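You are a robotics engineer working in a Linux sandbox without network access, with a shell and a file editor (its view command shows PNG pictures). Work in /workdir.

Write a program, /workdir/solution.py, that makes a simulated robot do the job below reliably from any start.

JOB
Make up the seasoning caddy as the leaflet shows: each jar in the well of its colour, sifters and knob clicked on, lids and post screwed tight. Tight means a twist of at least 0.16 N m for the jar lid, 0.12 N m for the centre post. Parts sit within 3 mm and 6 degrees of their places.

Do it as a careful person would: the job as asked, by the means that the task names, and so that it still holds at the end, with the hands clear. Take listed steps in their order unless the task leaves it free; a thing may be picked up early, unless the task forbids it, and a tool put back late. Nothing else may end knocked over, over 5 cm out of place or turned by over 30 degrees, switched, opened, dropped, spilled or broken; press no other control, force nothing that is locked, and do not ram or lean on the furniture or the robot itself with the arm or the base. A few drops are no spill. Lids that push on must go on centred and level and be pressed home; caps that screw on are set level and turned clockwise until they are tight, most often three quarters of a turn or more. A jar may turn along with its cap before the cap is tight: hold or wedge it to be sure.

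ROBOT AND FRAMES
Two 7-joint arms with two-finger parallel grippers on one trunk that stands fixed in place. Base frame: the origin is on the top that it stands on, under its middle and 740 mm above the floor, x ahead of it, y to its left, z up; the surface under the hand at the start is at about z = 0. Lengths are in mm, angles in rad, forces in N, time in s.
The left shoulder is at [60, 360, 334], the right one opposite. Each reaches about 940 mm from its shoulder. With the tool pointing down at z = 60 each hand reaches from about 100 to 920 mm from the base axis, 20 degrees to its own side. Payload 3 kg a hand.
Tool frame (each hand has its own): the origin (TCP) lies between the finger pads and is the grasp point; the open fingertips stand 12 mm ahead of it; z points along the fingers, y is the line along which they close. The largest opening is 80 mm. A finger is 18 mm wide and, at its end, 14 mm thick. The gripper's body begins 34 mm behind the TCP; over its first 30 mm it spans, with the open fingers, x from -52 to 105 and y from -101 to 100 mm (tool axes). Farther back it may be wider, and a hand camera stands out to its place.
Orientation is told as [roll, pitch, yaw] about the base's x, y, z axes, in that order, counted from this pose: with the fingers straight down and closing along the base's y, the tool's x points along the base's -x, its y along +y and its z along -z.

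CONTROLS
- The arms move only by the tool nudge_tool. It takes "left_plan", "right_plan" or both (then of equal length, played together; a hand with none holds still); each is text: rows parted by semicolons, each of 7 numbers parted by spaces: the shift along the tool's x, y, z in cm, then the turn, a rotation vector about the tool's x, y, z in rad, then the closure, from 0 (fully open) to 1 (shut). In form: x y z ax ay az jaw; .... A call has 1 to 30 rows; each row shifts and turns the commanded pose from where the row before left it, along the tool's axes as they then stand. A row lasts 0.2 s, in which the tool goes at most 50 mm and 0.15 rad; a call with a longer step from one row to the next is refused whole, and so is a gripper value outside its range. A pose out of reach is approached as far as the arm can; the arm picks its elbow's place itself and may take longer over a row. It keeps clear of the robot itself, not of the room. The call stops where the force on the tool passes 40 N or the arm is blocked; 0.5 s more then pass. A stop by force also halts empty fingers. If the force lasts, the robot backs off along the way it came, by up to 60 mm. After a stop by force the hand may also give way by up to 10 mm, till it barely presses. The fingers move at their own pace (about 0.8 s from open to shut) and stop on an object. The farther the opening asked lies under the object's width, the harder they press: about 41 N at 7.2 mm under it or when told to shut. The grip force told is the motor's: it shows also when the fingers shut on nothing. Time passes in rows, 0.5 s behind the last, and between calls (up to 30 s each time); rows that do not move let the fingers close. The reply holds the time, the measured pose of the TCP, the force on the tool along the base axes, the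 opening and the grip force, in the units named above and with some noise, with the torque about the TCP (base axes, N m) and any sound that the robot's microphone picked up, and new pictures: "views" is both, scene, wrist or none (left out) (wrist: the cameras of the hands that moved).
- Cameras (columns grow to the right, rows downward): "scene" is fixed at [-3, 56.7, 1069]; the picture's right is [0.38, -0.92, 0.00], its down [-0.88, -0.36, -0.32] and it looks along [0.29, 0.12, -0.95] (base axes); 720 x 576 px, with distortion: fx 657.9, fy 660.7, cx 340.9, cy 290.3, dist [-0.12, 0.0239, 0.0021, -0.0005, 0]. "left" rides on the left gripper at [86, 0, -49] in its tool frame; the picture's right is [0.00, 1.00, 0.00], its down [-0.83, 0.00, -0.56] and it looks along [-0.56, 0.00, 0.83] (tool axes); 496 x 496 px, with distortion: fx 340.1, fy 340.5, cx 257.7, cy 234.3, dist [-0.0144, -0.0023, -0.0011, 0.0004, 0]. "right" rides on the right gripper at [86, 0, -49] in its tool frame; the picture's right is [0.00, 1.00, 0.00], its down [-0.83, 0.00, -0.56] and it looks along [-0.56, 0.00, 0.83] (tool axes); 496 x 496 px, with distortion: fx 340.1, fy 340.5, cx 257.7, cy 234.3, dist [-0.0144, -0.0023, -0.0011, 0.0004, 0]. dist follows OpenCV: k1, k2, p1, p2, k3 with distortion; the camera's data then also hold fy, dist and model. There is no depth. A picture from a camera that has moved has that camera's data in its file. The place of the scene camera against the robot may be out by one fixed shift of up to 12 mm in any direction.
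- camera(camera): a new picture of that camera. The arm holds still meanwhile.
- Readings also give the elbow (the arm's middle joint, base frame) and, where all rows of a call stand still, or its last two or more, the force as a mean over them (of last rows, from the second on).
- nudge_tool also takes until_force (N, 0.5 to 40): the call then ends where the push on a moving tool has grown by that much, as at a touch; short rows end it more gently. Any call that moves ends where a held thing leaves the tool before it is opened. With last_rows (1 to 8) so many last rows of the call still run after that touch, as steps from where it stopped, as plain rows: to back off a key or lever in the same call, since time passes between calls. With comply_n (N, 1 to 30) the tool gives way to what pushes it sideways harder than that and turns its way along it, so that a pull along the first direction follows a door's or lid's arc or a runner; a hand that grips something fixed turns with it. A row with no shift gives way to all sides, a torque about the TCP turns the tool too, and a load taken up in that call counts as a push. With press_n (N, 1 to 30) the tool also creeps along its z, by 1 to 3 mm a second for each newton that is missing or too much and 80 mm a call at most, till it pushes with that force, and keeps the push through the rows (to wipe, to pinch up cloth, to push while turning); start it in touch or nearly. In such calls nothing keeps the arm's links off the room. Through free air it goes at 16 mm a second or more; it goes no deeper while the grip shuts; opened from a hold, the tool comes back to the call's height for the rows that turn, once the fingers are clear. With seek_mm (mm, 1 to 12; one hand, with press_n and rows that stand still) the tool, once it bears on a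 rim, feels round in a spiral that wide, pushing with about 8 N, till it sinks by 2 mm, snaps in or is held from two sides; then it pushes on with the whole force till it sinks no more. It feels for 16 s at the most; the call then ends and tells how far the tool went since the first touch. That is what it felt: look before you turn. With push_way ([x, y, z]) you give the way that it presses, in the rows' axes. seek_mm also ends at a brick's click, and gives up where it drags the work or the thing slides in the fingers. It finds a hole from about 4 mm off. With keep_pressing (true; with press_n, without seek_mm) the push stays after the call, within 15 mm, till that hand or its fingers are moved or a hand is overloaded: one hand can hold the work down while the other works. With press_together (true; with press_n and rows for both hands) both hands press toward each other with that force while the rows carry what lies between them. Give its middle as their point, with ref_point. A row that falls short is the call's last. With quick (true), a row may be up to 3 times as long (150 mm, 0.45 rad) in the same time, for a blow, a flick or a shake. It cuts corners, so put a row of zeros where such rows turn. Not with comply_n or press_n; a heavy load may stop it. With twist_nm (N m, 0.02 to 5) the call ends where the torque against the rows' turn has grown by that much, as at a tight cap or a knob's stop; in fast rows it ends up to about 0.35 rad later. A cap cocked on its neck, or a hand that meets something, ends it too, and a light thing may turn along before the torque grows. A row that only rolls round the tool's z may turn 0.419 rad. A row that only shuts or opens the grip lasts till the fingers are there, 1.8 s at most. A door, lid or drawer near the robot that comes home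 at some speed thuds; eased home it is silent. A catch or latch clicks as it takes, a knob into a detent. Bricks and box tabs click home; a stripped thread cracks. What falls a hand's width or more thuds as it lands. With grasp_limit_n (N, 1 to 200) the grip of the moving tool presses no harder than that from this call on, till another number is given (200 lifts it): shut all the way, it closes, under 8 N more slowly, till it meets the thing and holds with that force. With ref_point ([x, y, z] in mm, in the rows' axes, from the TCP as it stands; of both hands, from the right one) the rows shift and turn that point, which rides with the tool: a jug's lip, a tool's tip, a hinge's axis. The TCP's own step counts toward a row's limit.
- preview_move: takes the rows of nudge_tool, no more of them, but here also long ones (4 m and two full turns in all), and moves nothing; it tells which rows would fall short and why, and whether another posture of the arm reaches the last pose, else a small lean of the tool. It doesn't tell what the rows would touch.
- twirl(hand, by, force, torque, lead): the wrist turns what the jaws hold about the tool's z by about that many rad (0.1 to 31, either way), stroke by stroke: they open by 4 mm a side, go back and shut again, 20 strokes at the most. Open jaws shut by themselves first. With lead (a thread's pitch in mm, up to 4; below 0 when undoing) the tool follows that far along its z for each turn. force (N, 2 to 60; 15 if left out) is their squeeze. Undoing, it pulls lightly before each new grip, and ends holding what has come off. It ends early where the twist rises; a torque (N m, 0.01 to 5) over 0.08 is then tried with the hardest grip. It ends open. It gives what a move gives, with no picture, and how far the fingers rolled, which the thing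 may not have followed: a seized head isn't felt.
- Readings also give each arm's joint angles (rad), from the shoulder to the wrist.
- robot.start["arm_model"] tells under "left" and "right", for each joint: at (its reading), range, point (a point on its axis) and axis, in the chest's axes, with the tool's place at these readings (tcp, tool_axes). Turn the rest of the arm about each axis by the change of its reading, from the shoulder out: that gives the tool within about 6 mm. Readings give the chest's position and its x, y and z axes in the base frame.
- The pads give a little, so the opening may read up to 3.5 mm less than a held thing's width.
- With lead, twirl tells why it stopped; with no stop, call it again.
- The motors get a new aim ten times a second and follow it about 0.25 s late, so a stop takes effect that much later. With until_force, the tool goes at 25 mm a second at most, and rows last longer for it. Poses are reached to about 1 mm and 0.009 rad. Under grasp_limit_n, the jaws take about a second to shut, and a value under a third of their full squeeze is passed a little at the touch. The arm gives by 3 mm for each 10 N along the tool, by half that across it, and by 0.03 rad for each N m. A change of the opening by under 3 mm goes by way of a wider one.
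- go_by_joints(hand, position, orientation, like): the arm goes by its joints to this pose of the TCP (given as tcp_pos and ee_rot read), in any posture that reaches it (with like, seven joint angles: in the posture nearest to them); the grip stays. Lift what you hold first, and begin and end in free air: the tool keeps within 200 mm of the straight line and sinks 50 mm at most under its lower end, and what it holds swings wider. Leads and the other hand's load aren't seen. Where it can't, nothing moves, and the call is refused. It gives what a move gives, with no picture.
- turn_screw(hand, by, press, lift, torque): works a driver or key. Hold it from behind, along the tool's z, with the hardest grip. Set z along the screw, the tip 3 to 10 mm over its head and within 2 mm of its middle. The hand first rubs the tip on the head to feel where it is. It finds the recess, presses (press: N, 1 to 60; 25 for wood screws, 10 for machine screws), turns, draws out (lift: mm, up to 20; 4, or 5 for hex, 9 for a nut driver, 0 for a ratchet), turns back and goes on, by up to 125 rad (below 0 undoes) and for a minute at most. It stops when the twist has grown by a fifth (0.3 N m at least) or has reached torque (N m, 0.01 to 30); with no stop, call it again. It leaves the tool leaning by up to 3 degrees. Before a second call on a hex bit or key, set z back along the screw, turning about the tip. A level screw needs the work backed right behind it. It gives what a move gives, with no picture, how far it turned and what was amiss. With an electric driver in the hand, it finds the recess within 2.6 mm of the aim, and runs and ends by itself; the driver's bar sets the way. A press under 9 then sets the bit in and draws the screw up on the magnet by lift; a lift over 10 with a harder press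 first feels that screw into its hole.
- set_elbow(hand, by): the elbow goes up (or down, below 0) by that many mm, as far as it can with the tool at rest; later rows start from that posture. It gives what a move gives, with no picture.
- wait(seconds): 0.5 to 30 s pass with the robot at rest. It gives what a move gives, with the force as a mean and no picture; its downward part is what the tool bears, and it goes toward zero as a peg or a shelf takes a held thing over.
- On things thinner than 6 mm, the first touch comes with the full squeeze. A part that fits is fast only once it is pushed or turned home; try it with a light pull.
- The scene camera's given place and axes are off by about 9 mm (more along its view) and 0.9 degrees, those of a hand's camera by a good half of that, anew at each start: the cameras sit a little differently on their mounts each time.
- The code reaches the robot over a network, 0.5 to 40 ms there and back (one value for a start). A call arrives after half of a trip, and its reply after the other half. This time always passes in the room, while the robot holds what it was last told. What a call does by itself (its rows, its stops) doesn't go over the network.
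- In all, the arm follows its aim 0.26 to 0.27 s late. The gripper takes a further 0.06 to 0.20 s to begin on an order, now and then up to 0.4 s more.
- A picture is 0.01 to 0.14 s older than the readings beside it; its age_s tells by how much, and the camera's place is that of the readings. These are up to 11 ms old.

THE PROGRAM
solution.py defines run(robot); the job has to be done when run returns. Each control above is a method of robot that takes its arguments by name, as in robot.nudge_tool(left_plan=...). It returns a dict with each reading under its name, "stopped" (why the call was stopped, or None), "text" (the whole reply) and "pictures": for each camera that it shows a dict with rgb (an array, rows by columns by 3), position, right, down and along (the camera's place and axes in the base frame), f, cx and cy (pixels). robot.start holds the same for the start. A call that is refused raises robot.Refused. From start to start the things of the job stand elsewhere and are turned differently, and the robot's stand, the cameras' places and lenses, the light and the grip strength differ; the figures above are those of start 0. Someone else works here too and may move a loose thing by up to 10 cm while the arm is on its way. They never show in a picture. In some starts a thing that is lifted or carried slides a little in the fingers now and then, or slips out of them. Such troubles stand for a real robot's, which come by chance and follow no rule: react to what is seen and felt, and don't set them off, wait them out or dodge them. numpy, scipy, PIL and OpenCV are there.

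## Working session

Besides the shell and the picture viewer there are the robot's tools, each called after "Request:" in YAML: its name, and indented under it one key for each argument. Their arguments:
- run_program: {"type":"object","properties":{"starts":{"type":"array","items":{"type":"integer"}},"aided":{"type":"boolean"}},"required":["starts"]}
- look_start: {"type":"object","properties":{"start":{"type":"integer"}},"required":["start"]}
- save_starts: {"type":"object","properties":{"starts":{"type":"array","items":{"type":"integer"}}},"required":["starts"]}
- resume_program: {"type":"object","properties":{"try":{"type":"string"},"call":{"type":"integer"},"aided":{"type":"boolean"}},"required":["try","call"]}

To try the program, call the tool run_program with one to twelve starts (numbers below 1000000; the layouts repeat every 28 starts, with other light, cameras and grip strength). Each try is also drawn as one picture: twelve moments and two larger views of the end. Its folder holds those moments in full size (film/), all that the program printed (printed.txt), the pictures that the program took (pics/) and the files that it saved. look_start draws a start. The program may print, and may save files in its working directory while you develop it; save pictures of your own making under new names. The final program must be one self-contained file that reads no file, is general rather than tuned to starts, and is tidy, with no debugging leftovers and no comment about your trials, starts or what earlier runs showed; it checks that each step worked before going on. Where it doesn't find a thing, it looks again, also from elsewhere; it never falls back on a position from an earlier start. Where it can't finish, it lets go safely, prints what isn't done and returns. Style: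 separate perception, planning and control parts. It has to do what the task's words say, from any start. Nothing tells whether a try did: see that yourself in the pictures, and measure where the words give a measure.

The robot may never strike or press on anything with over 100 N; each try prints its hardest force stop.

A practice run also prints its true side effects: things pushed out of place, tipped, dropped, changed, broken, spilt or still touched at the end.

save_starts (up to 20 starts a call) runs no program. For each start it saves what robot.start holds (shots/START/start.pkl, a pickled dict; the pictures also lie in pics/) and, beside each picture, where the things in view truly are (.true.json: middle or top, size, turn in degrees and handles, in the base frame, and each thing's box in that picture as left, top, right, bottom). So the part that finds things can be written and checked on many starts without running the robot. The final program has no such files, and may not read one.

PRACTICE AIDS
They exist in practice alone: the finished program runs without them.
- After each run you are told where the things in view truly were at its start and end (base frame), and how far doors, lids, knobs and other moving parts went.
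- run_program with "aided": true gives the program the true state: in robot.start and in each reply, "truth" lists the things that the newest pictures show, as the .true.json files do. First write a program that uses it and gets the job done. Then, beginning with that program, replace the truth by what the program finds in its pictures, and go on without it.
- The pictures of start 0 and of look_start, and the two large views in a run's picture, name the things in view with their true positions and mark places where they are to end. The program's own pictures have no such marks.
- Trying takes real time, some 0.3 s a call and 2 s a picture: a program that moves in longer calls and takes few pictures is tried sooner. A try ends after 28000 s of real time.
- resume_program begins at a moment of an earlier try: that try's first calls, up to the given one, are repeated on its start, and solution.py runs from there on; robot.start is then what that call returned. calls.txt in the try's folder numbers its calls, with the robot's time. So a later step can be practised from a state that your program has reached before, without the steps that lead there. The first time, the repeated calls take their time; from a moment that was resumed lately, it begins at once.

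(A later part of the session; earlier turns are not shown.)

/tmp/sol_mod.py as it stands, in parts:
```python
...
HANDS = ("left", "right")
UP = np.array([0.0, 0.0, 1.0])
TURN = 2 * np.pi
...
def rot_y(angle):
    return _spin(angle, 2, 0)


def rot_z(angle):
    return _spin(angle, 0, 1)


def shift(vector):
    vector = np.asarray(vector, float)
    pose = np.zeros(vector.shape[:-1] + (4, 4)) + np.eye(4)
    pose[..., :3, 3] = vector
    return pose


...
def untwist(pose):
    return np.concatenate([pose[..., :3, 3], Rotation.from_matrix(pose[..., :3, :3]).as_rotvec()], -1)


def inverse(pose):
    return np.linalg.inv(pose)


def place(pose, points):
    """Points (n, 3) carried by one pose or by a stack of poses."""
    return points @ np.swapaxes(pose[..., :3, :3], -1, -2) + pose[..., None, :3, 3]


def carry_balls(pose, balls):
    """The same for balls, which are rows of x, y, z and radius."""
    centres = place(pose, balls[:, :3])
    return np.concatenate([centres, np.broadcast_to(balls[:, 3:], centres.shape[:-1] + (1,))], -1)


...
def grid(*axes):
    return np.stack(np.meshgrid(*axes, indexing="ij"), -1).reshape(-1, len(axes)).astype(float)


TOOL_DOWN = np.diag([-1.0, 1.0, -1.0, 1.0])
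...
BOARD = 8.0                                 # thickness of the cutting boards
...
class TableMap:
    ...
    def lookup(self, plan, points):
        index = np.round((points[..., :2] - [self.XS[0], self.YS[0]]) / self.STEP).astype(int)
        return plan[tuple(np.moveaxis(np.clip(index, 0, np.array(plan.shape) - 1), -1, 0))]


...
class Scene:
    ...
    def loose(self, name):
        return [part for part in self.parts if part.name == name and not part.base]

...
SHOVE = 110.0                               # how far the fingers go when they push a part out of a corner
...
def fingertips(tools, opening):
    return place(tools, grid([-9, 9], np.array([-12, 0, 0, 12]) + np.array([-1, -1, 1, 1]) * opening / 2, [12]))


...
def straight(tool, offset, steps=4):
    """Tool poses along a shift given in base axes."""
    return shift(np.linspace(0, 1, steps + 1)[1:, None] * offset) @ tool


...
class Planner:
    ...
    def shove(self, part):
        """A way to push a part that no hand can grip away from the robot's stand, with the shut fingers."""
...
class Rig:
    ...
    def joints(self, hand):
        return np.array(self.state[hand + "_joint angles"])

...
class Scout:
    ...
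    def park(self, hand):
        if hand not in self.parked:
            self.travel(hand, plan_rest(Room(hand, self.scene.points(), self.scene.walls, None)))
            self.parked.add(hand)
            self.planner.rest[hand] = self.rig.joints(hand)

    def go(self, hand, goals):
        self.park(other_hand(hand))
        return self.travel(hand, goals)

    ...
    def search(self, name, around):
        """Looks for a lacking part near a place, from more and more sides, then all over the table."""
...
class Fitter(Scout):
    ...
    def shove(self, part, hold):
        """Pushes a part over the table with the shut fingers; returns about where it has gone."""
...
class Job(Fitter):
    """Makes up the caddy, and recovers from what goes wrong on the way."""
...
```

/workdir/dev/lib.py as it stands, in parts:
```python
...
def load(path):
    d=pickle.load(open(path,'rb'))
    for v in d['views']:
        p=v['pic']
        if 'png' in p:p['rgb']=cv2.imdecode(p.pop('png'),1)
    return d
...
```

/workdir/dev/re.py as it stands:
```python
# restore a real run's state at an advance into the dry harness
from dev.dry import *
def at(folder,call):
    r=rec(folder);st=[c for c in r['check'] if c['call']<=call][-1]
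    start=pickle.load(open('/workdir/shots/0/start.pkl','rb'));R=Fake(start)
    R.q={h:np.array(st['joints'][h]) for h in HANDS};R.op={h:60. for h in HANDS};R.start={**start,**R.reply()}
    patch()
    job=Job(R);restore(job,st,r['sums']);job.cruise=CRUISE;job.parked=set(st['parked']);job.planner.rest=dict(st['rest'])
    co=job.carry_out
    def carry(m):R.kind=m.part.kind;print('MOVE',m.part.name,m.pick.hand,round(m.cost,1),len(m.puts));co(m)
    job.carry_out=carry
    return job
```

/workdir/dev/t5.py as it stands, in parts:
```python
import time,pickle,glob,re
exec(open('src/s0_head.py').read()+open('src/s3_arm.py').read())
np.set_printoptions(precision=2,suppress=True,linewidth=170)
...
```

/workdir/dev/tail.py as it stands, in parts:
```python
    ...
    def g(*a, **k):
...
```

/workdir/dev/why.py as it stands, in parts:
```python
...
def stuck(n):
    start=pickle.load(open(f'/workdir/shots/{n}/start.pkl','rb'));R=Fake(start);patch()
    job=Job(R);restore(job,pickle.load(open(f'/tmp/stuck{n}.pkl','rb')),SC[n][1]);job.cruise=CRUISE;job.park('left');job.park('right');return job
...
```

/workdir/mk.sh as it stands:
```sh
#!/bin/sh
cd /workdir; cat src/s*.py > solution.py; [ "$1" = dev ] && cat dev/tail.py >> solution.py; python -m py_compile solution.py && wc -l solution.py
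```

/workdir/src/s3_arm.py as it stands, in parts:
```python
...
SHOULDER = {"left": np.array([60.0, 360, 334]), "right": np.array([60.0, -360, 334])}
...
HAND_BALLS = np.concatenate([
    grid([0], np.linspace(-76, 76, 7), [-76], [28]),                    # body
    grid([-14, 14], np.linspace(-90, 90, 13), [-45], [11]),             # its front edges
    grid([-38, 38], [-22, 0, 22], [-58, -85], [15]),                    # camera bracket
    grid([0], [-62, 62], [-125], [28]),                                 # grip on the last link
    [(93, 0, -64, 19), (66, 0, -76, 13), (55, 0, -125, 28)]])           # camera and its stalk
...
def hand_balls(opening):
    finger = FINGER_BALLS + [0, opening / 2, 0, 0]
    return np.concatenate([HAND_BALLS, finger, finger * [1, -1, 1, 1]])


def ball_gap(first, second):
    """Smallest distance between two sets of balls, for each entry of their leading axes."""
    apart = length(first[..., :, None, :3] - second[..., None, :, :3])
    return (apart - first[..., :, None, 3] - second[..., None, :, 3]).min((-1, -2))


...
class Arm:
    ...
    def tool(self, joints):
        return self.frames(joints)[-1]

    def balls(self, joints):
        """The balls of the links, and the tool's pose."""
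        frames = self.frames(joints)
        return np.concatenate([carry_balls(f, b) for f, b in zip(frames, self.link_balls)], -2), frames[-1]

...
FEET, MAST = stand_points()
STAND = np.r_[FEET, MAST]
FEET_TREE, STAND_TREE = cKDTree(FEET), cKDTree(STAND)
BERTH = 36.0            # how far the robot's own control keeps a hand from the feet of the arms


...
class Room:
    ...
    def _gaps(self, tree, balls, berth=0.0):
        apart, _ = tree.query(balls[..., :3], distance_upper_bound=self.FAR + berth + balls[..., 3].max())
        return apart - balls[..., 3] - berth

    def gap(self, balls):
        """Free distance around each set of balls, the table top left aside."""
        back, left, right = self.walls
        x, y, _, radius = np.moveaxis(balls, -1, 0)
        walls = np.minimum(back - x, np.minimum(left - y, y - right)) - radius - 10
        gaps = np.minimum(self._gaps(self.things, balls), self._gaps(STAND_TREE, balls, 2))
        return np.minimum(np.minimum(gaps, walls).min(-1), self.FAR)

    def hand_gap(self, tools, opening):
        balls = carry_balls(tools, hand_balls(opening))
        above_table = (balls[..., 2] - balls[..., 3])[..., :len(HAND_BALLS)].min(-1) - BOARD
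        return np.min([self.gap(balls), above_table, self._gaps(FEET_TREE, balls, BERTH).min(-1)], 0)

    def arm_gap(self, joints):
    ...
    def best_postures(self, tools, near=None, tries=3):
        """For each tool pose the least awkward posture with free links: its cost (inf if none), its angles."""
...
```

```bash
cd /workdir; ls -t dev/*.py | head -30 | tr '\n' ' '; for r in 018_start9 019_start9 020_start9 021_start9; do echo "--- $r"; ls runs/$r; head -c 1800 runs/$r/printed.txt; done
```

```text
dev/dry.py dev/e1.py dev/reach.py dev/why.py dev/hooks.py dev/bench.py dev/p0.py dev/pv.py dev/cf.py dev/re.py dev/cfg.py dev/x3.py dev/x2.py dev/x1.py dev/tail.py dev/ed.py dev/scenes.py dev/j1.py dev/rec.py dev/m1.py dev/p9.py dev/q6.py dev/q5.py dev/q4.py dev/q3.py dev/q2.py dev/q1.py dev/l0.py dev/p8.py dev/p7.py --- 018_start9
calls.txt
film
film.png
printed.txt
solution.py
[-0.011, 0.012, 0.972] [0.16, 0.63, 0.0] [286.3, 140.9, 104.9] [(-108.0, 59.0), (37.0, 103.0)] None
[-0.017, 0.005, 0.977] [0.31, 0.43, 0.06] [287.0, 140.6, 102.6] [(-108.0, 59.0), (-43.0, 102.0)] None
[0.025, 0.007, -2.627] [0.02, -0.01, -0.03] [287.2, 138.6, 101.2] [(-108.0, 58.0), (-54.0, 101.0)] stopped in row 5 (right hand): the torque grew by the amount asked; the commanded pose is now the measured one
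0 -1.157 [0.04 0.01 0.02] 101.9 [(-108.0, 58.0), (-56.0, 101.0)]  
1 -1.181 [0.03 0.04 0.02] 101.8 [(-108.0, 58.0), (-57.0, 101.0)]  
2 -1.213 [0.01 0.02 0.04] 101.7 [(-108.0, 58.0), (-59.0, 101.0)]  
3 -1.245 [0.01 0.   0.01] 101.6 [(-108.0, 58.0), (-61.0, 101.0)]  
4 -1.277 [0.02 0.01 0.04] 101.7 [(-109.0, 58.0), (-62.0, 101.0)]  
5 -1.302 [0.04 0.02 0.01] 101.7 [(-109.0, 58.0), (-64.0, 101.0)]  
6 -1.339 [ 0.03 -0.02 -0.01] 101.7 [(-109.0, 58.0), (-66.0, 101.0)]  
7 -1.365 [0.03 0.03 0.01] 101.7 [(-109.0, 58.0), (-67.0, 101.0)]  
8 -1.396 [ 0.03  0.   -0.02] 101.8 [(-109.0, 59.0), (-69.0, 101.0)]  
9 -1.422 [0.01 0.03 0.04] 102.0 [(-109.0, 59.0), (-71.0, 101.0)]  
10 -1.452 [0.01 0.01 0.04] 101.8 [(-109.0, 59.0), (-72.0, 101.0)]  
11 -1.483 [0.06 0.05 0.05] 101.8 [(-109.0, 59.0), (-74.0, 101.0)]  
12 -1.52 [0.06 0.05 0.06] 101.8 [(-109.0, 59.0), (-76.0, 101.0)]  
13 -1.55 [0.05 0.04 0.04] 101.8 [(-109.0, 59.0), (-78.0, 101.0)]  
14 -1.576 [0.01 0.04 0.04] 101.7 [(-109.0, 58.0), (-80.0, 101.0)]  
15 -1.602 [0.05 0.   0.05] 101.7 [(-109.0, 59.0), (-81.0, 101.0)]  
16 -1.639 [0.02 0.02 0.04] 101.8 [(-109.0, 59.0), (-83.0, 101.0)]  
17 -1.663 [-0.01  0.06  0.05] 101.8 [(-109.0, 59.0), (-85.0, 101.0)]  
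18 -1.7 [0.08 0.04 0.07] 101.6 [(-109.0, 59.0), (-87.0, 101.0)]  
19 -1.73 [0.06 0.04 0.  ] 101.5 [(-109.0, 59.0), (-88.0, 101.0)]  
20 -1.754 [ 0.03 -0.03  0.01] 101.--- 019_start9
calls.txt
film
film.png
printed.txt
solution.py
[-0.013, 0.007, 0.97] [0.23, 0.65, 0.02] [286.4, 141.1, 105.0] [(-108.0, 59.0), (37.0, 103.0)] None
  open [(-108.0, 60.0), (37.0, 103.0)]
  back [(-108.0, 58.0), (146.0, 103.0)] [288.4, 139.4, 103.5] [0.7, 0.6, 0.1]
  shut [(-108.0, 59.0), (146.0, 103.0)]
[-0.014, 0.002, 0.978] [0.31, 0.48, 0.04] [286.5, 140.3, 102.8] [(-108.0, 59.0), (-21.0, 102.0)] None
  open [(-108.0, 58.0), (-22.0, 101.0)]
  back [(-108.0, 58.0), (-22.0, 101.0)] [288.7, 138.6, 101.8] [-0.6, -0.3, -1.1]
  shut [(-108.0, 58.0), (-21.0, 101.0)]
[0.028, 0.005, -2.644] [-0.04, 0.06, -0.03] [287.4, 138.8, 101.8] [(-108.0, 59.0), (-35.0, 101.0)] stopped in row 6 (right hand): the torque grew by the amount asked; the commanded pose is now the measured one
  open [(-108.0, 58.0), (-35.0, 101.0)]
  back [(-108.0, 58.0), (-35.0, 101.0)] [287.2, 139.1, 102.2] [0.1, 0.9, 0.8]
  shut [(-108.0, 58.0), (-35.0, 101.0)]
-1.181 0.01 [(-109.0, 58.0), (-37.0, 101.0)]  
-1.204 0.01 [(-110.0, 59.0), (-38.0, 101.0)]  
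-1.234 0.02 [(-110.0, 59.0), (-40.0, 101.0)]  
-1.266 0.03 [(-111.0, 58.0), (-42.0, 101.0)]  
-1.295 0.03 [(-111.0, 59.0), (-43.0, 101.0)]  
-1.328 0.02 [(-111.0, 58.0), (-45.0, 101.0)]  
-1.358 0.01 [(-111.0, 58.0), (-47.0, 101.0)]  
-1.384 0.0 [(-111.0, 58.0), (-48.0, 101.0)]  
-1.415 0.0 [(-111.0, 59.0), (-50.0, 101.0)]  
-1.45 0.0 [(-111.0, 59.0), (-52.0, 101.0)]  
-1.478 0.05 [(-111.0, 59.0), (-54.0, 101.0)]  
-1.505 0.03 [(-111.0, 59.0), (-55.0, 101.0)]  
-1.541 0.03 [(-111.0, 58.0), (-57.0, 101.0)]  
-1.566 0.07 [(-111.0, 58.0), (-59.0, 101.0)]  
-1.597 0.04 [(-110.0, 59.0), (-60.0, 101.0)]  
-1.626 0.04 [(-110.0, 58.0), (-62.0, 101.0)]  
-1.658 0.03 [(-110.0, 59.0), (-64.0, 101.0)]  
-1.686 0.05 [(-110.0, 59.0), (-65.0, 101.0)]  
-1.714 0.02 [(-108.0, 59.0), (-67.0, 101.0)]  
-1.744 0.05 [(-108.0, 5--- 020_start9
calls.txt
film
film.png
printed.txt
solution.py
[0.932, 0.389, 0.204, 2.206, -0.206, 0.574, -2.569]
[-0.009, 0.01, 0.967] [0.22, 0.63, 0.07] [286.1, 140.7, 105.0] [-108.0, 37.0, -90.0] None
back [-108.0, 91.0, -90.0] [288.0, 140.2, 105.2] [1.124, 0.375, 0.019, 2.222, -0.019, 0.545, -2.719]
[0.0, -0.007, 0.974] [0.01, -0.07, 0.01] [288.6, 140.6, 103.6] [-108.0, -75.0, -90.0] None
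back [-108.0, -75.0, -90.0] [287.8, 140.5, 103.2] [1.15, 0.379, -0.007, 2.222, 0.012, 0.541, -2.742]
[0.0, -0.007, -3.115] [-0.07, 0.09, -0.06] [287.5, 140.6, 102.7] [-109.0, -116.0, -90.0] stopped in row 8 (right hand): the torque grew by the amount asked; the commanded pose is now the measured one
-3.142 [-0.04 -0.02 -0.02] [-111.0, -117.0, -90.0]  
3.119 [0.16 0.22 0.21] [-111.0, -119.0, -90.0]  
3.087 [0.28 0.26 0.27] [-111.0, -120.0, -90.0]  
3.058 [0.25 0.25 0.22] [-111.0, -122.0, -90.0]  
3.028 [0.31 0.28 0.28] [-111.0, -124.0, -90.0]  
2.998 [0.3  0.24 0.25] [-111.0, -125.0, -90.0]  
2.971 [0.28 0.28 0.26] [-111.0, -127.0, -90.0]  
2.939 [0.33 0.27 0.28] [-111.0, -129.0, -90.0]  
2.922 [0.82 0.82 0.81] [-112.0, -130.0, -91.0]  
2.89 [0.82 0.81 0.76] [-114.0, -131.0, -92.0]  
2.866 [0.86 0.82 0.78] [-115.0, -132.0, -93.0]  
2.836 [0.79 0.78 0.73] [-115.0, -133.0, -94.0]  
2.801 [0.75 0.73 0.72] [-117.0, -134.0, -95.0]  
2.768 [0.55 0.52 0.49] [-119.0, -136.0, -97.0]  
2.744 [0.74 0.73 0.74] [-120.0, -137.0, -98.0]  
2.7 [0.51 0.51 0.53] [-121.0, -139.0, -100.0]  
2.676 [0.68 0.68 0.65] [-121.0, -139.0, -100.0]  
2.65 [0.62 0.6  0.55] [-122.0, -140.0, -101.0]  
2.618 [0.74 0.75 0.7 ] [-123.0, -141.0, -102.0]  
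2.587 [0.65 0.64 0.63] [-123.0, -141.0, -102.0]  
2.56 [0.62 0.58 0.59] [-123.0, -141.0, -102.0]  
2.527 [0.55 0.5  0.47] [-124.0, -141.0, -102.0]  
2.492 [0.42 0.36 0.39] [-124.0, -141.0, -103.0]  
2.466 [0.53 0.53 0.53] [-125.0,--- 021_start9
calls.txt
film
film.png
log.txt
pics
printed.txt
probe.pkl
rec.pkl
solution.py
left hand would fall short: row 2 (row 2: the arm would meet the robot's body; short by 118.0 mm and 0.0 rad; no clear posture reaches the last pose from here)
left hand would fall short: row 1, 2 (row 1: joint 2, 4 at its end (1 is at the shoulder); short by 255.0 mm and 0.628 rad; no clear posture reaches the last pose from here)
left hand would fall short: row 2 (row 2: the arm would meet the other arm; short by 70.0 mm and 0.0 rad; no clear posture reaches the last pose from here)
left hand would fall short: row 2 (row 2: joint 4 at its end (1 is at the shoulder); short by 104.0 mm and 0.0 rad; no clear posture reaches the last pose from here)
left hand would fall short: row 1, 2 (row 1: joint 2, 4 at its end (1 is at the shoulder); short by 274.0 mm and 1.222 rad; no clear posture reaches the last pose from here)
left hand would fall short: row 2 (row 2: the arm would meet the other arm; short by 83.0 mm and 0.0 rad; no clear posture reaches the last pose from here)
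t 15.8 calls 6 cpu 5
```

```bash
cd /workdir; cat > dev/cfg.py <<'EOF'
def main(g, robot):
    globals().update(g)
    job = Job(robot); rig = job.rig; out = []
    job.park('left'); job.park('right')
    def rows(hand, tools, jaw):
        here, r = rig.tool(hand), []
        for t in tools:
            r.append(" ".join(f"{n:.5f}" for n in (*(untwist(inverse(here) @ t) / [10, 10, 10, 1, 1, 1]), jaw))); here = t
        return "; ".join(r)
    def probe(hand, foot, bearing, tilt, roll, z, jaw, far):
        d = np.array([np.cos(bearing), np.sin(bearing), 0]); c = SHOULDER[foot] * [1, 1, 0]
        R = rot_z(bearing) @ rot_y(tilt) @ TOOL_DOWN @ rot_z(roll)
        return [shift(c + d * r + UP * h) @ R for r, h in ((far, 260), (far, z), (20, z))]
    cases = []
    for b in (0.0, -0.8, -1.57, -2.1, 0.9, 1.57):
        for roll in (0, np.pi, np.pi / 2):
            cases.append(('right', 'right', b, roll, (0.9, 0.6, 1.15), 330))
    for b in (-1.57, -1.0, -2.1):
        for roll in (0, np.pi, np.pi / 2):
            cases.append(('right', 'left', b, roll, (0.0, 0.3, 0.6, 1.0), 300))
    for hand, foot, b, roll, tilts, far in cases:
        top = probe(hand, foot, b, tilts[0], roll, 15, 0, far)[0]
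        room = job.planner.room(hand); c, q = room.best_postures(top[None])
        if not np.isfinite(c[0]) or room.hand_gap(top[None], 80)[0] < 10:
            print('skip', foot, b, roll); continue
        try:
            job.cruise = 170; job.go(hand, [q[0]])
        except Trouble as e:
            print('no way', foot, b, roll); continue
        for tilt in tilts:
            for z, jaw in ((15, 1.0), (15, 0.0), (40, 1.0), (90, 1.0)):
                tools = probe(hand, foot, b, tilt, roll, z, jaw, far)
                try:
                    text = robot.preview_move(**{hand + '_plan': rows(hand, tools, jaw)})['text']
                except robot.Refused as e:
                    text = 'refused ' + str(e)
                out.append(dict(hand=hand, foot=foot, b=b, roll=roll, tilt=tilt, z=z, jaw=jaw, tools=tools, text=text, q=rig.joints(hand)))
    pickle.dump(out, open('probe.pkl', 'wb'))
EOF
./mk.sh dev
```

```text
2688 solution.py
```

Request:
run_program:
  starts: [9]
  aided: true

```text
start 9: the program ran to its end; ended at 136 s after 309 calls; force stops 0; side effects: none; picture: runs/023_start9/film.png
truly, at the start (base frame, mm): caddy base middle [310.0, 210.0, 20.0], turned -90.0 degrees; paprika jar middle [401.0, 469.0, 56.0], turned 71.0 degrees; turmeric jar middle [318.0, 614.0, 56.0], turned 123.0 degrees; oregano jar middle [106.0, 121.0, 48.0], turned -100.0 degrees; garlic jar middle [266.0, 712.0, 48.0], turned -43.0 degrees; pepper jar middle [326.0, 514.0, 56.0], turned -179.0 degrees; sifter middle [286.0, -289.0, 5.0], turned -112.0 degrees; jar lid middle [568.0, -52.0, 11.0], turned -50.0 degrees; sifter middle [325.0, -20.0, 13.0], turned 136.0 degrees; jar lid middle [265.0, -193.0, 19.0], turned 174.0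 degrees; sifter middle [416.0, 27.0, 13.0], turned -91.0 degrees; jar lid middle [300.0, -113.0, 19.0], turned -71.0 degrees; sifter middle [67.0, -121.0, 5.0], turned -74.0 degrees; jar lid middle [218.0, 7.0, 19.0], turned -115.0 degrees; sifter middle [68.0, -187.0, 5.0], turned 74.0 degrees; jar lid middle [362.0, -234.0, 19.0], turned -14.0 degrees
truly, at the end (base frame, mm): caddy base middle [310.0, 210.0, 20.0], turned -90.0 degrees; paprika jar middle [401.0, 469.0, 56.0], turned 71.0 degrees; turmeric jar middle [318.0, 614.0, 56.0], turned 123.0 degrees; oregano jar middle [106.0, 121.0, 48.0], turned -100.0 degrees; garlic jar middle [266.0, 712.0, 48.0], turned -43.0 degrees; pepper jar middle [326.0, 514.0, 56.0], turned -179.0 degrees; sifter middle [286.0, -289.0, 5.0], turned -112.0 degrees; sifter middle [325.0, -20.0, 13.0], turned 136.0 degrees; jar lid middle [265.0, -193.0, 19.0], turned 174.0 degrees; sifter middle [416.0, 27.0, 13.0], turned -91.0 degrees; jar lid middle [300.0, -113.0, 19.0], turned -71.0 degrees; sifter middle [67.0, -121.0, 5.0], turned -74.0 degrees; jar lid middle [218.0, 7.0, 19.0], turned -115.0 degrees; sifter middle [68.0, -187.0, 5.0], turned 74.0 degrees; centre post middle [394.0, 619.0, 77.0], turned -31.0 degrees; carrying knob middle [429.0, 556.0, 19.0], turned 157.0 degrees
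skip right 1.57 0
skip right 1.57 3.141592653589793
skip right 1.57 1.5707963267948966
skip left -2.1 0
skip left -2.1 3.141592653589793
skip left -2.1 1.5707963267948966
t 135.3 calls 33 cpu 11
```

```bash
cd /workdir; echo > dev/cfg.py; cat > dev/x4.py <<'EOF'
from dev.lib import *
import re,collections
O=pickle.load(open('/workdir/runs/023_start9/probe.pkl','rb'))
C=collections.Counter()
T=collections.defaultdict(list)
for o in O:
    m=re.search(r'\(row (\d): (.*?); short by ([\d.]+) mm and ([\d.]+)',o['text'])
    if not m:C[o['text'][:60]]+=1;continue
    C[m[1],m[2][:40]]+=1
    if m[1]=='3' and 'body' in m[2] or m[1]=='3' and 'other' in m[2] or m[1]=='3' and 'itself' in m[2]:
        r=20+float(m[3]);T[o['foot'],o['b'],round(o['roll'],1),o['tilt']].append((o['z'],o['jaw'],r,m[2][-9:],o))
print(C)
for k,v in T.items():
    s=''
    for z,jaw,r,w,o in v:
        t=o['tools'][2].copy();t[:2,3]+=np.array([np.cos(k[1]),np.sin(k[1])])*(r-20)
        b=carry_balls(t,hand_balls(80*(1-jaw)));g=FEET_TREE.query(b[:,:3])[0]-b[:,3]
        s+=f" | z{z} j{jaw:.0f} r{r:.0f} body {g[:len(HAND_BALLS)].min():.0f} fing {g[len(HAND_BALLS):].min():.0f} {w[-3:]}"
    print(k,s)
EOF
python -m dev.x4
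```

```text
Counter({('3', "the arm would meet the robot's body"): 186, ('2', "the arm would meet the robot's body"): 27, ('3', 'joint 4 at its end (1 is at the shoulder'): 20, ('1', "the arm would meet the robot's body"): 16, ('3', 'joint 4, 7 at its end (1 is at the shoul'): 9, ('3', 'the arm would meet the other arm'): 8, ('2', 'joint 5 at its end (1 is at the shoulder'): 4, ('3', 'joint 1, 2 at its end (1 is at the shoul'): 4, ('3', 'joint 1, 4 at its end (1 is at the shoul'): 2})
('right', 0.0, 0, 0.9)  | z15 j1 r122 body 36 fing 35 ody | z15 j0 r122 body 36 fing 43 ody | z40 j1 r122 body 37 fing 43 ody | z90 j1 r111 body 26 fing 37 ody
('right', 0.0, 0, 0.6)  | z15 j1 r153 body 34 fing 67 ody | z15 j0 r153 body 34 fing 73 ody | z90 j1 r136 body 19 fing 62 ody
('right', 0.0, 0, 1.15)  | z15 j1 r96 body 38 fing 10 ody | z15 j0 r96 body 38 fing 19 ody | z40 j1 r111 body 54 fing 32 ody | z90 j1 r112 body 55 fing 38 ody
('right', 0.0, 3.1, 0.9)  | z15 j1 r99 body 44 fing 13 ody | z15 j0 r99 body 44 fing 21 ody | z40 j1 r112 body 58 fing 33 ody | z90 j1 r110 body 59 fing 36 ody
('right', 0.0, 3.1, 0.6)  | z15 j1 r138 body 62 fing 52 ody | z15 j0 r138 body 62 fing 58 ody
('right', 0.0, 3.1, 1.15)  | z15 j1 r82 body 41 fing -1 ody | z15 j0 r82 body 41 fing 7 ody | z40 j1 r111 body 72 fing 32 ody | z90 j1 r110 body 74 fing 36 ody
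('right', 0.0, 1.6, 0.9)  | z15 j1 r146 body 55 fing 57 ody | z15 j0 r146 body 55 fing 40 ody | z40 j1 r146 body 57 fing 64 ody | z90 j1 r146 body 57 fing 69 ody
('right', 0.0, 1.6, 0.6)  | z15 j1 r161 body 41 fing 71 ody | z15 j0 r161 body 41 fing 45 ody | z40 j1 r161 body 43 fing 76 ody
('right', 0.0, 1.6, 1.15)  | z15 j1 r136 body 70 fing 48 ody | z15 j0 r136 body 70 fing 40 ody | z40 j1 r136 body 72 fing 55 ody | z90 j1 r136 body 72 fing 60 ody
('right', -0.8, 0, 0.9)  | z15 j1 r117 body 31 fing 25 ody | z15 j0 r117 body 31 fing 31 ody | z40 j1 r117 body 32 fing 36 ody
('right', -0.8, 0, 0.6)  | z15 j1 r148 body 29 fing 56 ody | z15 j0 r148 body 29 fing 61 ody
('right', -0.8, 0, 1.15)  | z15 j1 r90 body 32 fing 1 ody | z15 j0 r90 body 32 fing 7 ody | z40 j1 r107 body 50 fing 26 ody | z90 j1 r107 body 50 fing 31 ody
('right', -0.8, 3.1, 0.9)  | z15 j1 r94 body 37 fing 3 ody | z15 j0 r94 body 37 fing 10 ody | z40 j1 r107 body 52 fing 26 ody | z90 j1 r105 body 54 fing 29 ody
('right', -0.8, 3.1, 0.6)  | z15 j1 r137 body 60 fing 45 ody | z15 j0 r137 body 60 fing 50 ody
('right', -0.8, 3.1, 1.15)  | z15 j1 r77 body 34 fing -3 ody | z15 j0 r77 body 34 fing -3 ody | z40 j1 r105 body 65 fing 24 ody | z90 j1 r107 body 71 fing 31 ody
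('right', -0.8, 1.6, 0.9)  | z15 j1 r139 body 47 fing 44 ody | z15 j0 r139 body 47 fing 31 ody | z40 j1 r139 body 50 fing 54 ody | z90 j1 r140 body 51 fing 61 ody
('right', -0.8, 1.6, 0.6)  | z15 j1 r155 body 34 fing 60 ody | z15 j0 r155 body 34 fing 36 ody | z90 j1 r148 body 31 fing 69 ody
('right', -0.8, 1.6, 1.15)  | z15 j1 r130 body 63 fing 37 ody | z15 j0 r130 body 63 fing 33 ody | z40 j1 r130 body 66 fing 47 ody | z90 j1 r129 body 65 fing 52 ody
('right', -1.57, 0, 0.9)  | z15 j1 r112 body 25 fing 14 ody | z15 j0 r112 body 25 fing 11 ody | z40 j1 r112 body 26 fing 27 ody | z90 j1 r108 body 22 fing 30 ody
('right', -1.57, 0, 1.15)  | z15 j1 r85 body 26 fing -1 ody | z15 j0 r85 body 26 fing -4 ody | z40 j1 r108 body 50 fing 24 ody | z90 j1 r109 body 51 fing 30 ody
('right', -1.57, 3.1, 0.9)  | z15 j1 r88 body 27 fing -2 ody | z15 j0 r88 body 27 fing -2 ody | z40 j1 r109 body 50 fing 25 ody | z90 j1 r108 body 54 fing 30 ody
('right', -1.57, 3.1, 1.15)  | z15 j1 r81 body 30 fing -3 ody | z15 j0 r81 body 30 fing -2 ody | z40 j1 r108 body 63 fing 24 ody | z90 j1 r109 body 69 fing 30 ody
('right', -1.57, 1.6, 0.9)  | z15 j1 r133 body 37 fing 33 ody | z15 j0 r133 body 37 fing 23 ody | z40 j1 r133 body 40 fing 44 ody | z90 j1 r134 body 41 fing 53 ody
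('right', -1.57, 1.6, 0.6)  | z15 j1 r148 body 23 fing 46 ody | z15 j0 r148 body 23 fing 28 ody | z90 j1 r142 body 21 fing 60 ody
('right', -1.57, 1.6, 1.15)  | z15 j1 r124 body 53 fing 26 ody | z15 j0 r124 body 53 fing 24 ody | z40 j1 r124 body 56 fing 36 ody | z90 j1 r123 body 55 fing 43 ody
('right', -2.1, 0, 0.9)  | z15 j1 r125 body 26 fing 6 ody | z15 j0 r125 body 26 fing -1 ody | z40 j1 r144 body 51 fing 34 ody | z90 j1 r145 body 52 fing 47 ody
('right', -2.1, 0, 0.6)  | z15 j1 r167 body 32 fing 44 ody | z15 j0 r167 body 32 fing 36 ody | z90 j1 r146 body 20 fing 48 ody
('right', -2.1, 0, 1.15)  | z15 j1 r114 body 32 fing -1 ody | z15 j0 r114 body 32 fing -3 ody | z40 j1 r144 body 69 fing 33 ody | z90 j1 r144 body 79 fing 46 ody
('right', -2.1, 3.1, 0.9)  | z15 j1 r124 body 40 fing 6 ody | z15 j0 r124 body 40 fing -2 ody | z40 j1 r145 body 66 fing 35 ody | z90 j1 r145 body 83 fing 47 ody
('right', -2.1, 3.1, 1.15)  | z15 j1 r117 body 34 fing 2 ody | z15 j0 r117 body 34 fing -3 ody | z40 j1 r145 body 69 fing 34 ody | z90 j1 r145 body 88 fing 47 ody
('right', -2.1, 1.6, 0.9)  | z15 j1 r158 body 47 fing 34 ody | z15 j0 r158 body 47 fing 28 ody | z40 j1 r158 body 55 fing 46 ody | z90 j1 r151 body 53 fing 52 ody
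('right', -2.1, 1.6, 0.6)  | z15 j1 r175 body 33 fing 50 ody | z15 j0 r175 body 33 fing 31 ody | z40 j1 r167 body 33 fing 50 ody
('right', -2.1, 1.6, 1.15)  | z15 j1 r148 body 61 fing 27 ody | z15 j0 r148 body 61 fing 29 ody | z40 j1 r148 body 69 fing 37 ody | z90 j1 r122 body 49 fing 26 ody
('right', 0.9, 0, 0.9)  | z15 j1 r127 body 41 fing 34 ody | z15 j0 r127 body 41 fing 39 ody | z40 j1 r127 body 42 fing 43 ody | z90 j1 r112 body 27 fing 36 ody
('right', 0.9, 0, 0.6)  | z15 j1 r157 body 37 fing 64 ody | z15 j0 r157 body 37 fing 69 ody
('right', 0.9, 0, 1.15)  | z15 j1 r101 body 43 fing 9 ody | z15 j0 r101 body 43 fing 16 ody | z40 j1 r112 body 56 fing 31 ody | z90 j1 r111 body 55 fing 35 ody
('right', 0.9, 3.1, 0.9)  | z15 j1 r103 body 46 fing 10 ody | z15 j0 r103 body 46 fing 17 ody | z40 j1 r113 body 58 fing 32 ody | z90 j1 r113 body 62 fing 37 ody
('right', 0.9, 3.1, 0.6)  | z15 j1 r139 body 62 fing 47 ody | z15 j0 r139 body 62 fing 52 ody
('right', 0.9, 3.1, 1.15)  | z15 j1 r87 body 44 fing -2 ody | z15 j0 r87 body 44 fing 4 ody | z40 j1 r113 body 72 fing 32 ody | z90 j1 r113 body 77 fing 37 ody
('right', 0.9, 1.6, 0.9)  | z15 j1 r149 body 57 fing 53 ody | z15 j0 r149 body 57 fing 41 ody | z40 j1 r149 body 60 fing 61 ody | z90 j1 r149 body 60 fing 70 ody
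('right', 0.9, 1.6, 0.6)  | z15 j1 r164 body 43 fing 68 ody | z15 j0 r164 body 43 fing 43 ody
('right', 0.9, 1.6, 1.15)  | z15 j1 r139 body 72 fing 45 ody | z15 j0 r139 body 72 fing 41 ody | z40 j1 r139 body 75 fing 54 ody | z90 j1 r139 body 75 fing 61 ody
('left', -1.57, 1.6, 0.3)  | z90 j1 r297 body 152 fing 209 ody
('left', -1.0, 0, 0.0)  | z15 j1 r214 body 38 fing 123 ody | z15 j0 r214 body 38 fing 127 ody | z40 j1 r214 body 40 fing 126 ody | z90 j1 r223 body 53 fing 149 arm
('left', -1.0, 0, 0.3)  | z15 j1 r189 body 38 fing 97 ody | z15 j0 r189 body 38 fing 101 ody | z40 j1 r192 body 44 fing 103 arm | z90 j1 r152 body 5 fing 77 arm
('left', -1.0, 0, 0.6)  | z15 j1 r156 body 36 fing 63 ody | z15 j0 r156 body 36 fing 67 ody | z40 j1 r156 body 39 fing 68 ody | z90 j1 r144 body 27 fing 68 arm
('left', -1.0, 0, 1.0)  | z15 j1 r118 body 43 fing 24 ody | z15 j0 r118 body 43 fing 31 ody | z40 j1 r118 body 45 fing 35 ody | z90 j1 r113 body 40 fing 37 ody
('left', -1.0, 3.1, 0.0)  | z15 j1 r157 body 39 fing 66 ody | z15 j0 r157 body 39 fing 71 ody | z40 j1 r170 body 54 fing 83 arm | z90 j1 r184 body 73 fing 110 arm
('left', -1.0, 3.1, 0.3)  | z15 j1 r142 body 44 fing 50 ody | z15 j0 r142 body 44 fing 55 ody | z40 j1 r142 body 46 fing 55 ody | z90 j1 r141 body 49 fing 66 ody
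('left', -1.0, 3.1, 0.6)  | z15 j1 r125 body 47 fing 32 ody | z15 j0 r125 body 47 fing 38 ody | z40 j1 r124 body 49 fing 39 arm | z90 j1 r136 body 64 fing 60 arm
('left', -1.0, 3.1, 1.0)  | z15 j1 r98 body 47 fing 5 ody | z15 j0 r98 body 47 fing 13 ody | z40 j1 r116 body 67 fing 34 ody | z90 j1 r113 body 68 fing 37 ody
('left', -1.0, 1.6, 0.0)  | z15 j1 r206 body 39 fing 103 ody | z15 j0 r206 body 39 fing 65 ody | z40 j1 r206 body 41 fing 112 ody | z90 j1 r206 body 44 fing 119 ody
('left', -1.0, 1.6, 0.3)  | z15 j1 r187 body 40 fing 90 ody | z15 j0 r187 body 40 fing 53 ody | z40 j1 r187 body 43 fing 94 ody | z90 j1 r184 body 43 fing 104 ody
('left', -1.0, 1.6, 0.6)  | z15 j1 r162 body 41 fing 65 ody | z15 j0 r162 body 41 fing 40 ody | z40 j1 r162 body 43 fing 70 ody | z90 j1 r156 body 39 fing 76 ody
```

```bash
cd /workdir; cat > dev/e1.py <<'EOF'
from dev.ed import sub
A='s3_arm.py'
sub(A,'''FEET_TREE, STAND_TREE = cKDTree(FEET), cKDTree(STAND)
BERTH = 36.0            # how far the robot's own control keeps a hand from the feet of the arms
''','''STAND_TREE = cKDTree(STAND)
KEEP_OUT = cKDTree(FEET - np.sign(FEET) * [0, 9, 0])    # the feet of the arms as the robot's own control sees them
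BERTH = 36.0                                            # how far it keeps a hand off; low fingers may come nearer
''')
sub(A,'''        balls = carry_balls(tools, hand_balls(opening))
        above_table = (balls[..., 2] - balls[..., 3])[..., :len(HAND_BALLS)].min(-1) - BOARD
        return np.min([self.gap(balls), above_table, self._gaps(FEET_TREE, balls, BERTH).min(-1)], 0)
''','''        balls, body = carry_balls(tools, hand_balls(opening)), slice(len(HAND_BALLS))
        above_table = (balls[..., 2] - balls[..., 3])[..., body].min(-1) - BOARD
        kept_off = self._gaps(KEEP_OUT, balls, BERTH)
        kept_off = np.where(tools[..., 2, 3] < 26, kept_off[..., body].min(-1), kept_off.min(-1))
        return np.min([self.gap(balls), above_table, kept_off], 0)
''')
EOF
python -m dev.e1; cat > dev/x5.py <<'EOF'
from dev.why import *
def shove_why(self,part):
    scene, cloud, holds = self.scene, part.cloud(), []
    yaw, tilt = grid(np.arange(16) * TURN / 16, [0, 0.3, 0.6, 0.9]).T
    turns = rot_z(yaw) @ rot_y(tilt) @ TOOL_DOWN
    turns = shift(-fingertips(turns, 0).mean(1) * [1, 1, 0] - fingertips(turns, 0).min(1) * UP) @ turns
    for hand in HANDS:
        room, beside = (self.room(hand, without, cramped=True) for without in ([part], ()))
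        for way in place(rot_z(np.arange(16) * TURN / 16), np.array([[1, 0, 0]]))[:, 0]:
            motions = np.concatenate([[np.eye(4)], straight(np.eye(4), SHOVE * way, 8)])
            floors = scene.table.lookup(scene.floor, place(motions, cloud)).max(1)
            gaps, ends = room.gap(carry_balls(motions, part.balls())), part.middle + [[0], [SHOVE]] * way
            gain = np.diff(STAND_TREE.query(ends)[0])[0]
            if gain<20:continue
            start = part.middle + way * (((cloud - part.middle) @ way).min() - 26)
            under = scene.table.lookup(scene.floor, start[:2] + grid([-20, 0, 20], [-20, 0, 20])).max()
            tools = shift(np.r_[start[:2], max(under, part.floor) + 3]) @ turns
            body = ball_gap(carry_balls(tools, HAND_BALLS), part.balls());hg=beside.hand_gap(tools, 0)
            c=beside.best_postures(tools)[0]
            print(hand,way,'gain',gain.round(),'floors',floors[0],floors.max(),'gaps',gaps[0].round(),gaps.min().round(),'hand',(hg>1.5).sum(),'body',((hg>1.5)&(body>20)).sum(),((hg>1.5)&(body>8)).sum(),'ik',np.isfinite(c).sum(),'all',((hg>1.5)&(body>20)&np.isfinite(c)).sum(),((hg>1.5)&(body>8)&np.isfinite(c)).sum())
for n,name in ((11,'yellow jar'),(24,'red jar'),(4,'lid'),(6,'lid')):
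    job=stuck(n);p=job.scene.loose(name)[0];print('==',n,job.planner.shove(p) is not None)
    why(job,p,'low',cramped=True)
    if n!=6:shove_why(job.planner,p)
EOF
export OMP_NUM_THREADS=1 OPENBLAS_NUM_THREADS=1; python -m dev.x5 | sed 's/np.float64//g'
```

```text
== 11 False
yellow jar low [200. 423.  22.] lean 90.0 axis [-0.31  0.95 -0.  ] radii [154, 796]
   left n 516 down 90 gap 0 maxgap(ik) -30.5 ik 42 0 free 0 0 holds []
   right n 516 down 90 gap 0 maxgap(ik) None ik 0 0 free 0 0 holds []
left [1. 0. 0.] gain 105.0 floors 0.0 0.0 gaps 45.0 31.0 hand 0 body 0 0 ik 0 all 0 0
left [0.92 0.38 0.  ] gain 109.0 floors 0.0 0.0 gaps 45.0 34.0 hand 0 body 0 0 ik 0 all 0 0
left [0.71 0.71 0.  ] gain 104.0 floors 0.0 0.0 gaps 45.0 -2.0 hand 0 body 0 0 ik 0 all 0 0
left [0.38 0.92 0.  ] gain 89.0 floors 0.0 0.0 gaps 45.0 -26.0 hand 0 body 0 0 ik 6 all 0 0
left [0. 1. 0.] gain 64.0 floors 0.0 0.0 gaps 45.0 -34.0 hand 4 body 3 4 ik 11 all 2 3
left [-0.38  0.92  0.  ] gain 32.0 floors 0.0 0.0 gaps 45.0 -26.0 hand 13 body 8 13 ik 13 all 7 9
left [ 0.38 -0.92  0.  ] gain 33.0 floors 0.0 8.0 gaps 45.0 45.0 hand 1 body 0 1 ik 4 all 0 0
left [ 0.71 -0.71  0.  ] gain 66.0 floors 0.0 8.0 gaps 45.0 25.0 hand 0 body 0 0 ik 3 all 0 0
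left [ 0.92 -0.38  0.  ] gain 90.0 floors 0.0 8.0 gaps 45.0 6.0 hand 0 body 0 0 ik 2 all 0 0
right [1. 0. 0.] gain 105.0 floors 0.0 0.0 gaps 45.0 31.0 hand 0 body 0 0 ik 0 all 0 0
right [0.92 0.38 0.  ] gain 109.0 floors 0.0 0.0 gaps 45.0 34.0 hand 0 body 0 0 ik 0 all 0 0
right [0.71 0.71 0.  ] gain 104.0 floors 0.0 0.0 gaps 45.0 -2.0 hand 0 body 0 0 ik 0 all 0 0
right [0.38 0.92 0.  ] gain 89.0 floors 0.0 0.0 gaps 45.0 -26.0 hand 0 body 0 0 ik 0 all 0 0
right [0. 1. 0.] gain 64.0 floors 0.0 0.0 gaps 45.0 -34.0 hand 4 body 3 4 ik 3 all 2 3
right [-0.38  0.92  0.  ] gain 32.0 floors 0.0 0.0 gaps 45.0 -26.0 hand 13 body 8 13 ik 8 all 6 6
right [ 0.38 -0.92  0.  ] gain 33.0 floors 0.0 8.0 gaps 45.0 45.0 hand 1 body 0 1 ik 0 all 0 0
right [ 0.71 -0.71  0.  ] gain 66.0 floors 0.0 8.0 gaps 45.0 25.0 hand 0 body 0 0 ik 0 all 0 0
right [ 0.92 -0.38  0.  ] gain 90.0 floors 0.0 8.0 gaps 45.0 6.0 hand 0 body 0 0 ik 0 all 0 0
== 24 False
red jar low [126. 497.  22.] lean 90.0 axis [-0.94  0.33  0.  ] radii [152, 860]
   left n 516 down 90 gap 0 maxgap(ik) -17.8 ik 34 0 free 30 0 holds []
   right n 516 down 90 gap 0 maxgap(ik) None ik 0 0 free 0 0 holds []
left [1. 0. 0.] gain 75.0 floors 0.0 8.0 gaps 41.0 41.0 hand 0 body 0 0 ik 13 all 0 0
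left [0.92 0.38 0.  ] gain 95.0 floors 0.0 8.0 gaps 41.0 41.0 hand 0 body 0 0 ik 8 all 0 0
left [0.71 0.71 0.  ] gain 107.0 floors 0.0 8.0 gaps 41.0 41.0 hand 0 body 0 0 ik 0 all 0 0
left [0.38 0.92 0.  ] gain 109.0 floors 0.0 8.0 gaps 41.0 41.0 hand 0 body 0 0 ik 0 all 0 0
left [0. 1. 0.] gain 102.0 floors 0.0 0.0 gaps 41.0 41.0 hand 0 body 0 0 ik 0 all 0 0
left [-0.38  0.92  0.  ] gain 85.0 floors 0.0 0.0 gaps 41.0 41.0 hand 0 body 0 0 ik 7 all 0 0
left [-0.71  0.71  0.  ] gain 57.0 floors 0.0 0.0 gaps 41.0 41.0 hand 7 body 3 5 ik 12 all 3 5
left [-0.92  0.38  0.  ] gain 21.0 floors 0.0 0.0 gaps 41.0 41.0 hand 18 body 9 18 ik 15 all 8 10
left [ 0.92 -0.38  0.  ] gain 46.0 floors 0.0 8.0 gaps 41.0 41.0 hand 6 body 3 4 ik 16 all 3 4
right [1. 0. 0.] gain 75.0 floors 0.0 8.0 gaps 41.0 41.0 hand 0 body 0 0 ik 0 all 0 0
right [0.92 0.38 0.  ] gain 95.0 floors 0.0 8.0 gaps 41.0 41.0 hand 0 body 0 0 ik 0 all 0 0
right [0.71 0.71 0.  ] gain 107.0 floors 0.0 8.0 gaps 41.0 41.0 hand 0 body 0 0 ik 0 all 0 0
right [0.38 0.92 0.  ] gain 109.0 floors 0.0 8.0 gaps 41.0 41.0 hand 0 body 0 0 ik 0 all 0 0
right [0. 1. 0.] gain 102.0 floors 0.0 0.0 gaps 41.0 41.0 hand 0 body 0 0 ik 0 all 0 0
right [-0.38  0.92  0.  ] gain 85.0 floors 0.0 0.0 gaps 41.0 41.0 hand 0 body 0 0 ik 0 all 0 0
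right [-0.71  0.71  0.  ] gain 57.0 floors 0.0 0.0 gaps 41.0 41.0 hand 7 body 3 5 ik 0 all 0 0
right [-0.92  0.38  0.  ] gain 21.0 floors 0.0 0.0 gaps 41.0 41.0 hand 18 body 9 18 ik 0 all 0 0
right [ 0.92 -0.38  0.  ] gain 46.0 floors 0.0 8.0 gaps 41.0 41.0 hand 6 body 3 4 ik 0 all 0 0
== 4 False
lid low [-27. 223.  10.] lean 0.0 axis [0. 0. 1.] radii [162, 590]
   left n 1224 down 1224 gap 11 maxgap(ik) 7.1 ik 442 10 free 200 1 holds [(0.8)]
   right n 1224 down 1224 gap 11 maxgap(ik) 4.6 ik 935 2 free 61 0 holds [(-0.4)]
      best arm gap -2.0 {'things': 17, 'table': 89, 'outcol': 185, 'handcol': 424, 'handarm': 43, 'other': 56} [ 2.77  1.06 -0.84  2.07  1.39  0.28 -0.06]
left [-1.  0.  0.] gain 50.0 floors 0.0 0.0 gaps 27.0 27.0 hand 0 body 0 0 ik 10 all 0 0
left [-0.92 -0.38  0.  ] gain 78.0 floors 0.0 0.0 gaps 27.0 27.0 hand 0 body 0 0 ik 7 all 0 0
left [-0.71 -0.71  0.  ] gain 73.0 floors 0.0 0.0 gaps 27.0 27.0 hand 0 body 0 0 ik 7 all 0 0
left [-0.38 -0.92  0.  ] gain 34.0 floors 0.0 0.0 gaps 27.0 27.0 hand 0 body 0 0 ik 7 all 0 0
left [ 0.71 -0.71  0.  ] gain 47.0 floors 0.0 0.0 gaps 27.0 27.0 hand 0 body 0 0 ik 14 all 0 0
left [ 0.92 -0.38  0.  ] gain 43.0 floors 0.0 0.0 gaps 27.0 27.0 hand 2 body 1 1 ik 14 all 1 1
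right [-1.  0.  0.] gain 50.0 floors 0.0 0.0 gaps 27.0 27.0 hand 0 body 0 0 ik 2 all 0 0
right [-0.92 -0.38  0.  ] gain 78.0 floors 0.0 0.0 gaps 27.0 27.0 hand 0 body 0 0 ik 1 all 0 0
right [-0.71 -0.71  0.  ] gain 73.0 floors 0.0 0.0 gaps 27.0 27.0 hand 0 body 0 0 ik 0 all 0 0
right [-0.38 -0.92  0.  ] gain 34.0 floors 0.0 0.0 gaps 27.0 27.0 hand 0 body 0 0 ik 0 all 0 0
right [ 0.71 -0.71  0.  ] gain 47.0 floors 0.0 0.0 gaps 27.0 27.0 hand 0 body 0 0 ik 4 all 0 0
right [ 0.92 -0.38  0.  ] gain 43.0 floors 0.0 0.0 gaps 27.0 27.0 hand 2 body 1 1 ik 6 all 1 1
== 6 False
lid low [  33. -486.   10.] lean 0.0 axis [ 0. -0.  1.] radii [847, 129]
   left n 1224 down 1224 gap 7 maxgap(ik) -47.7 ik 213 0 free 0 0 holds []
   right n 1224 down 1224 gap 7 maxgap(ik) 1.3 ik 357 0 free 198 0 holds []
```

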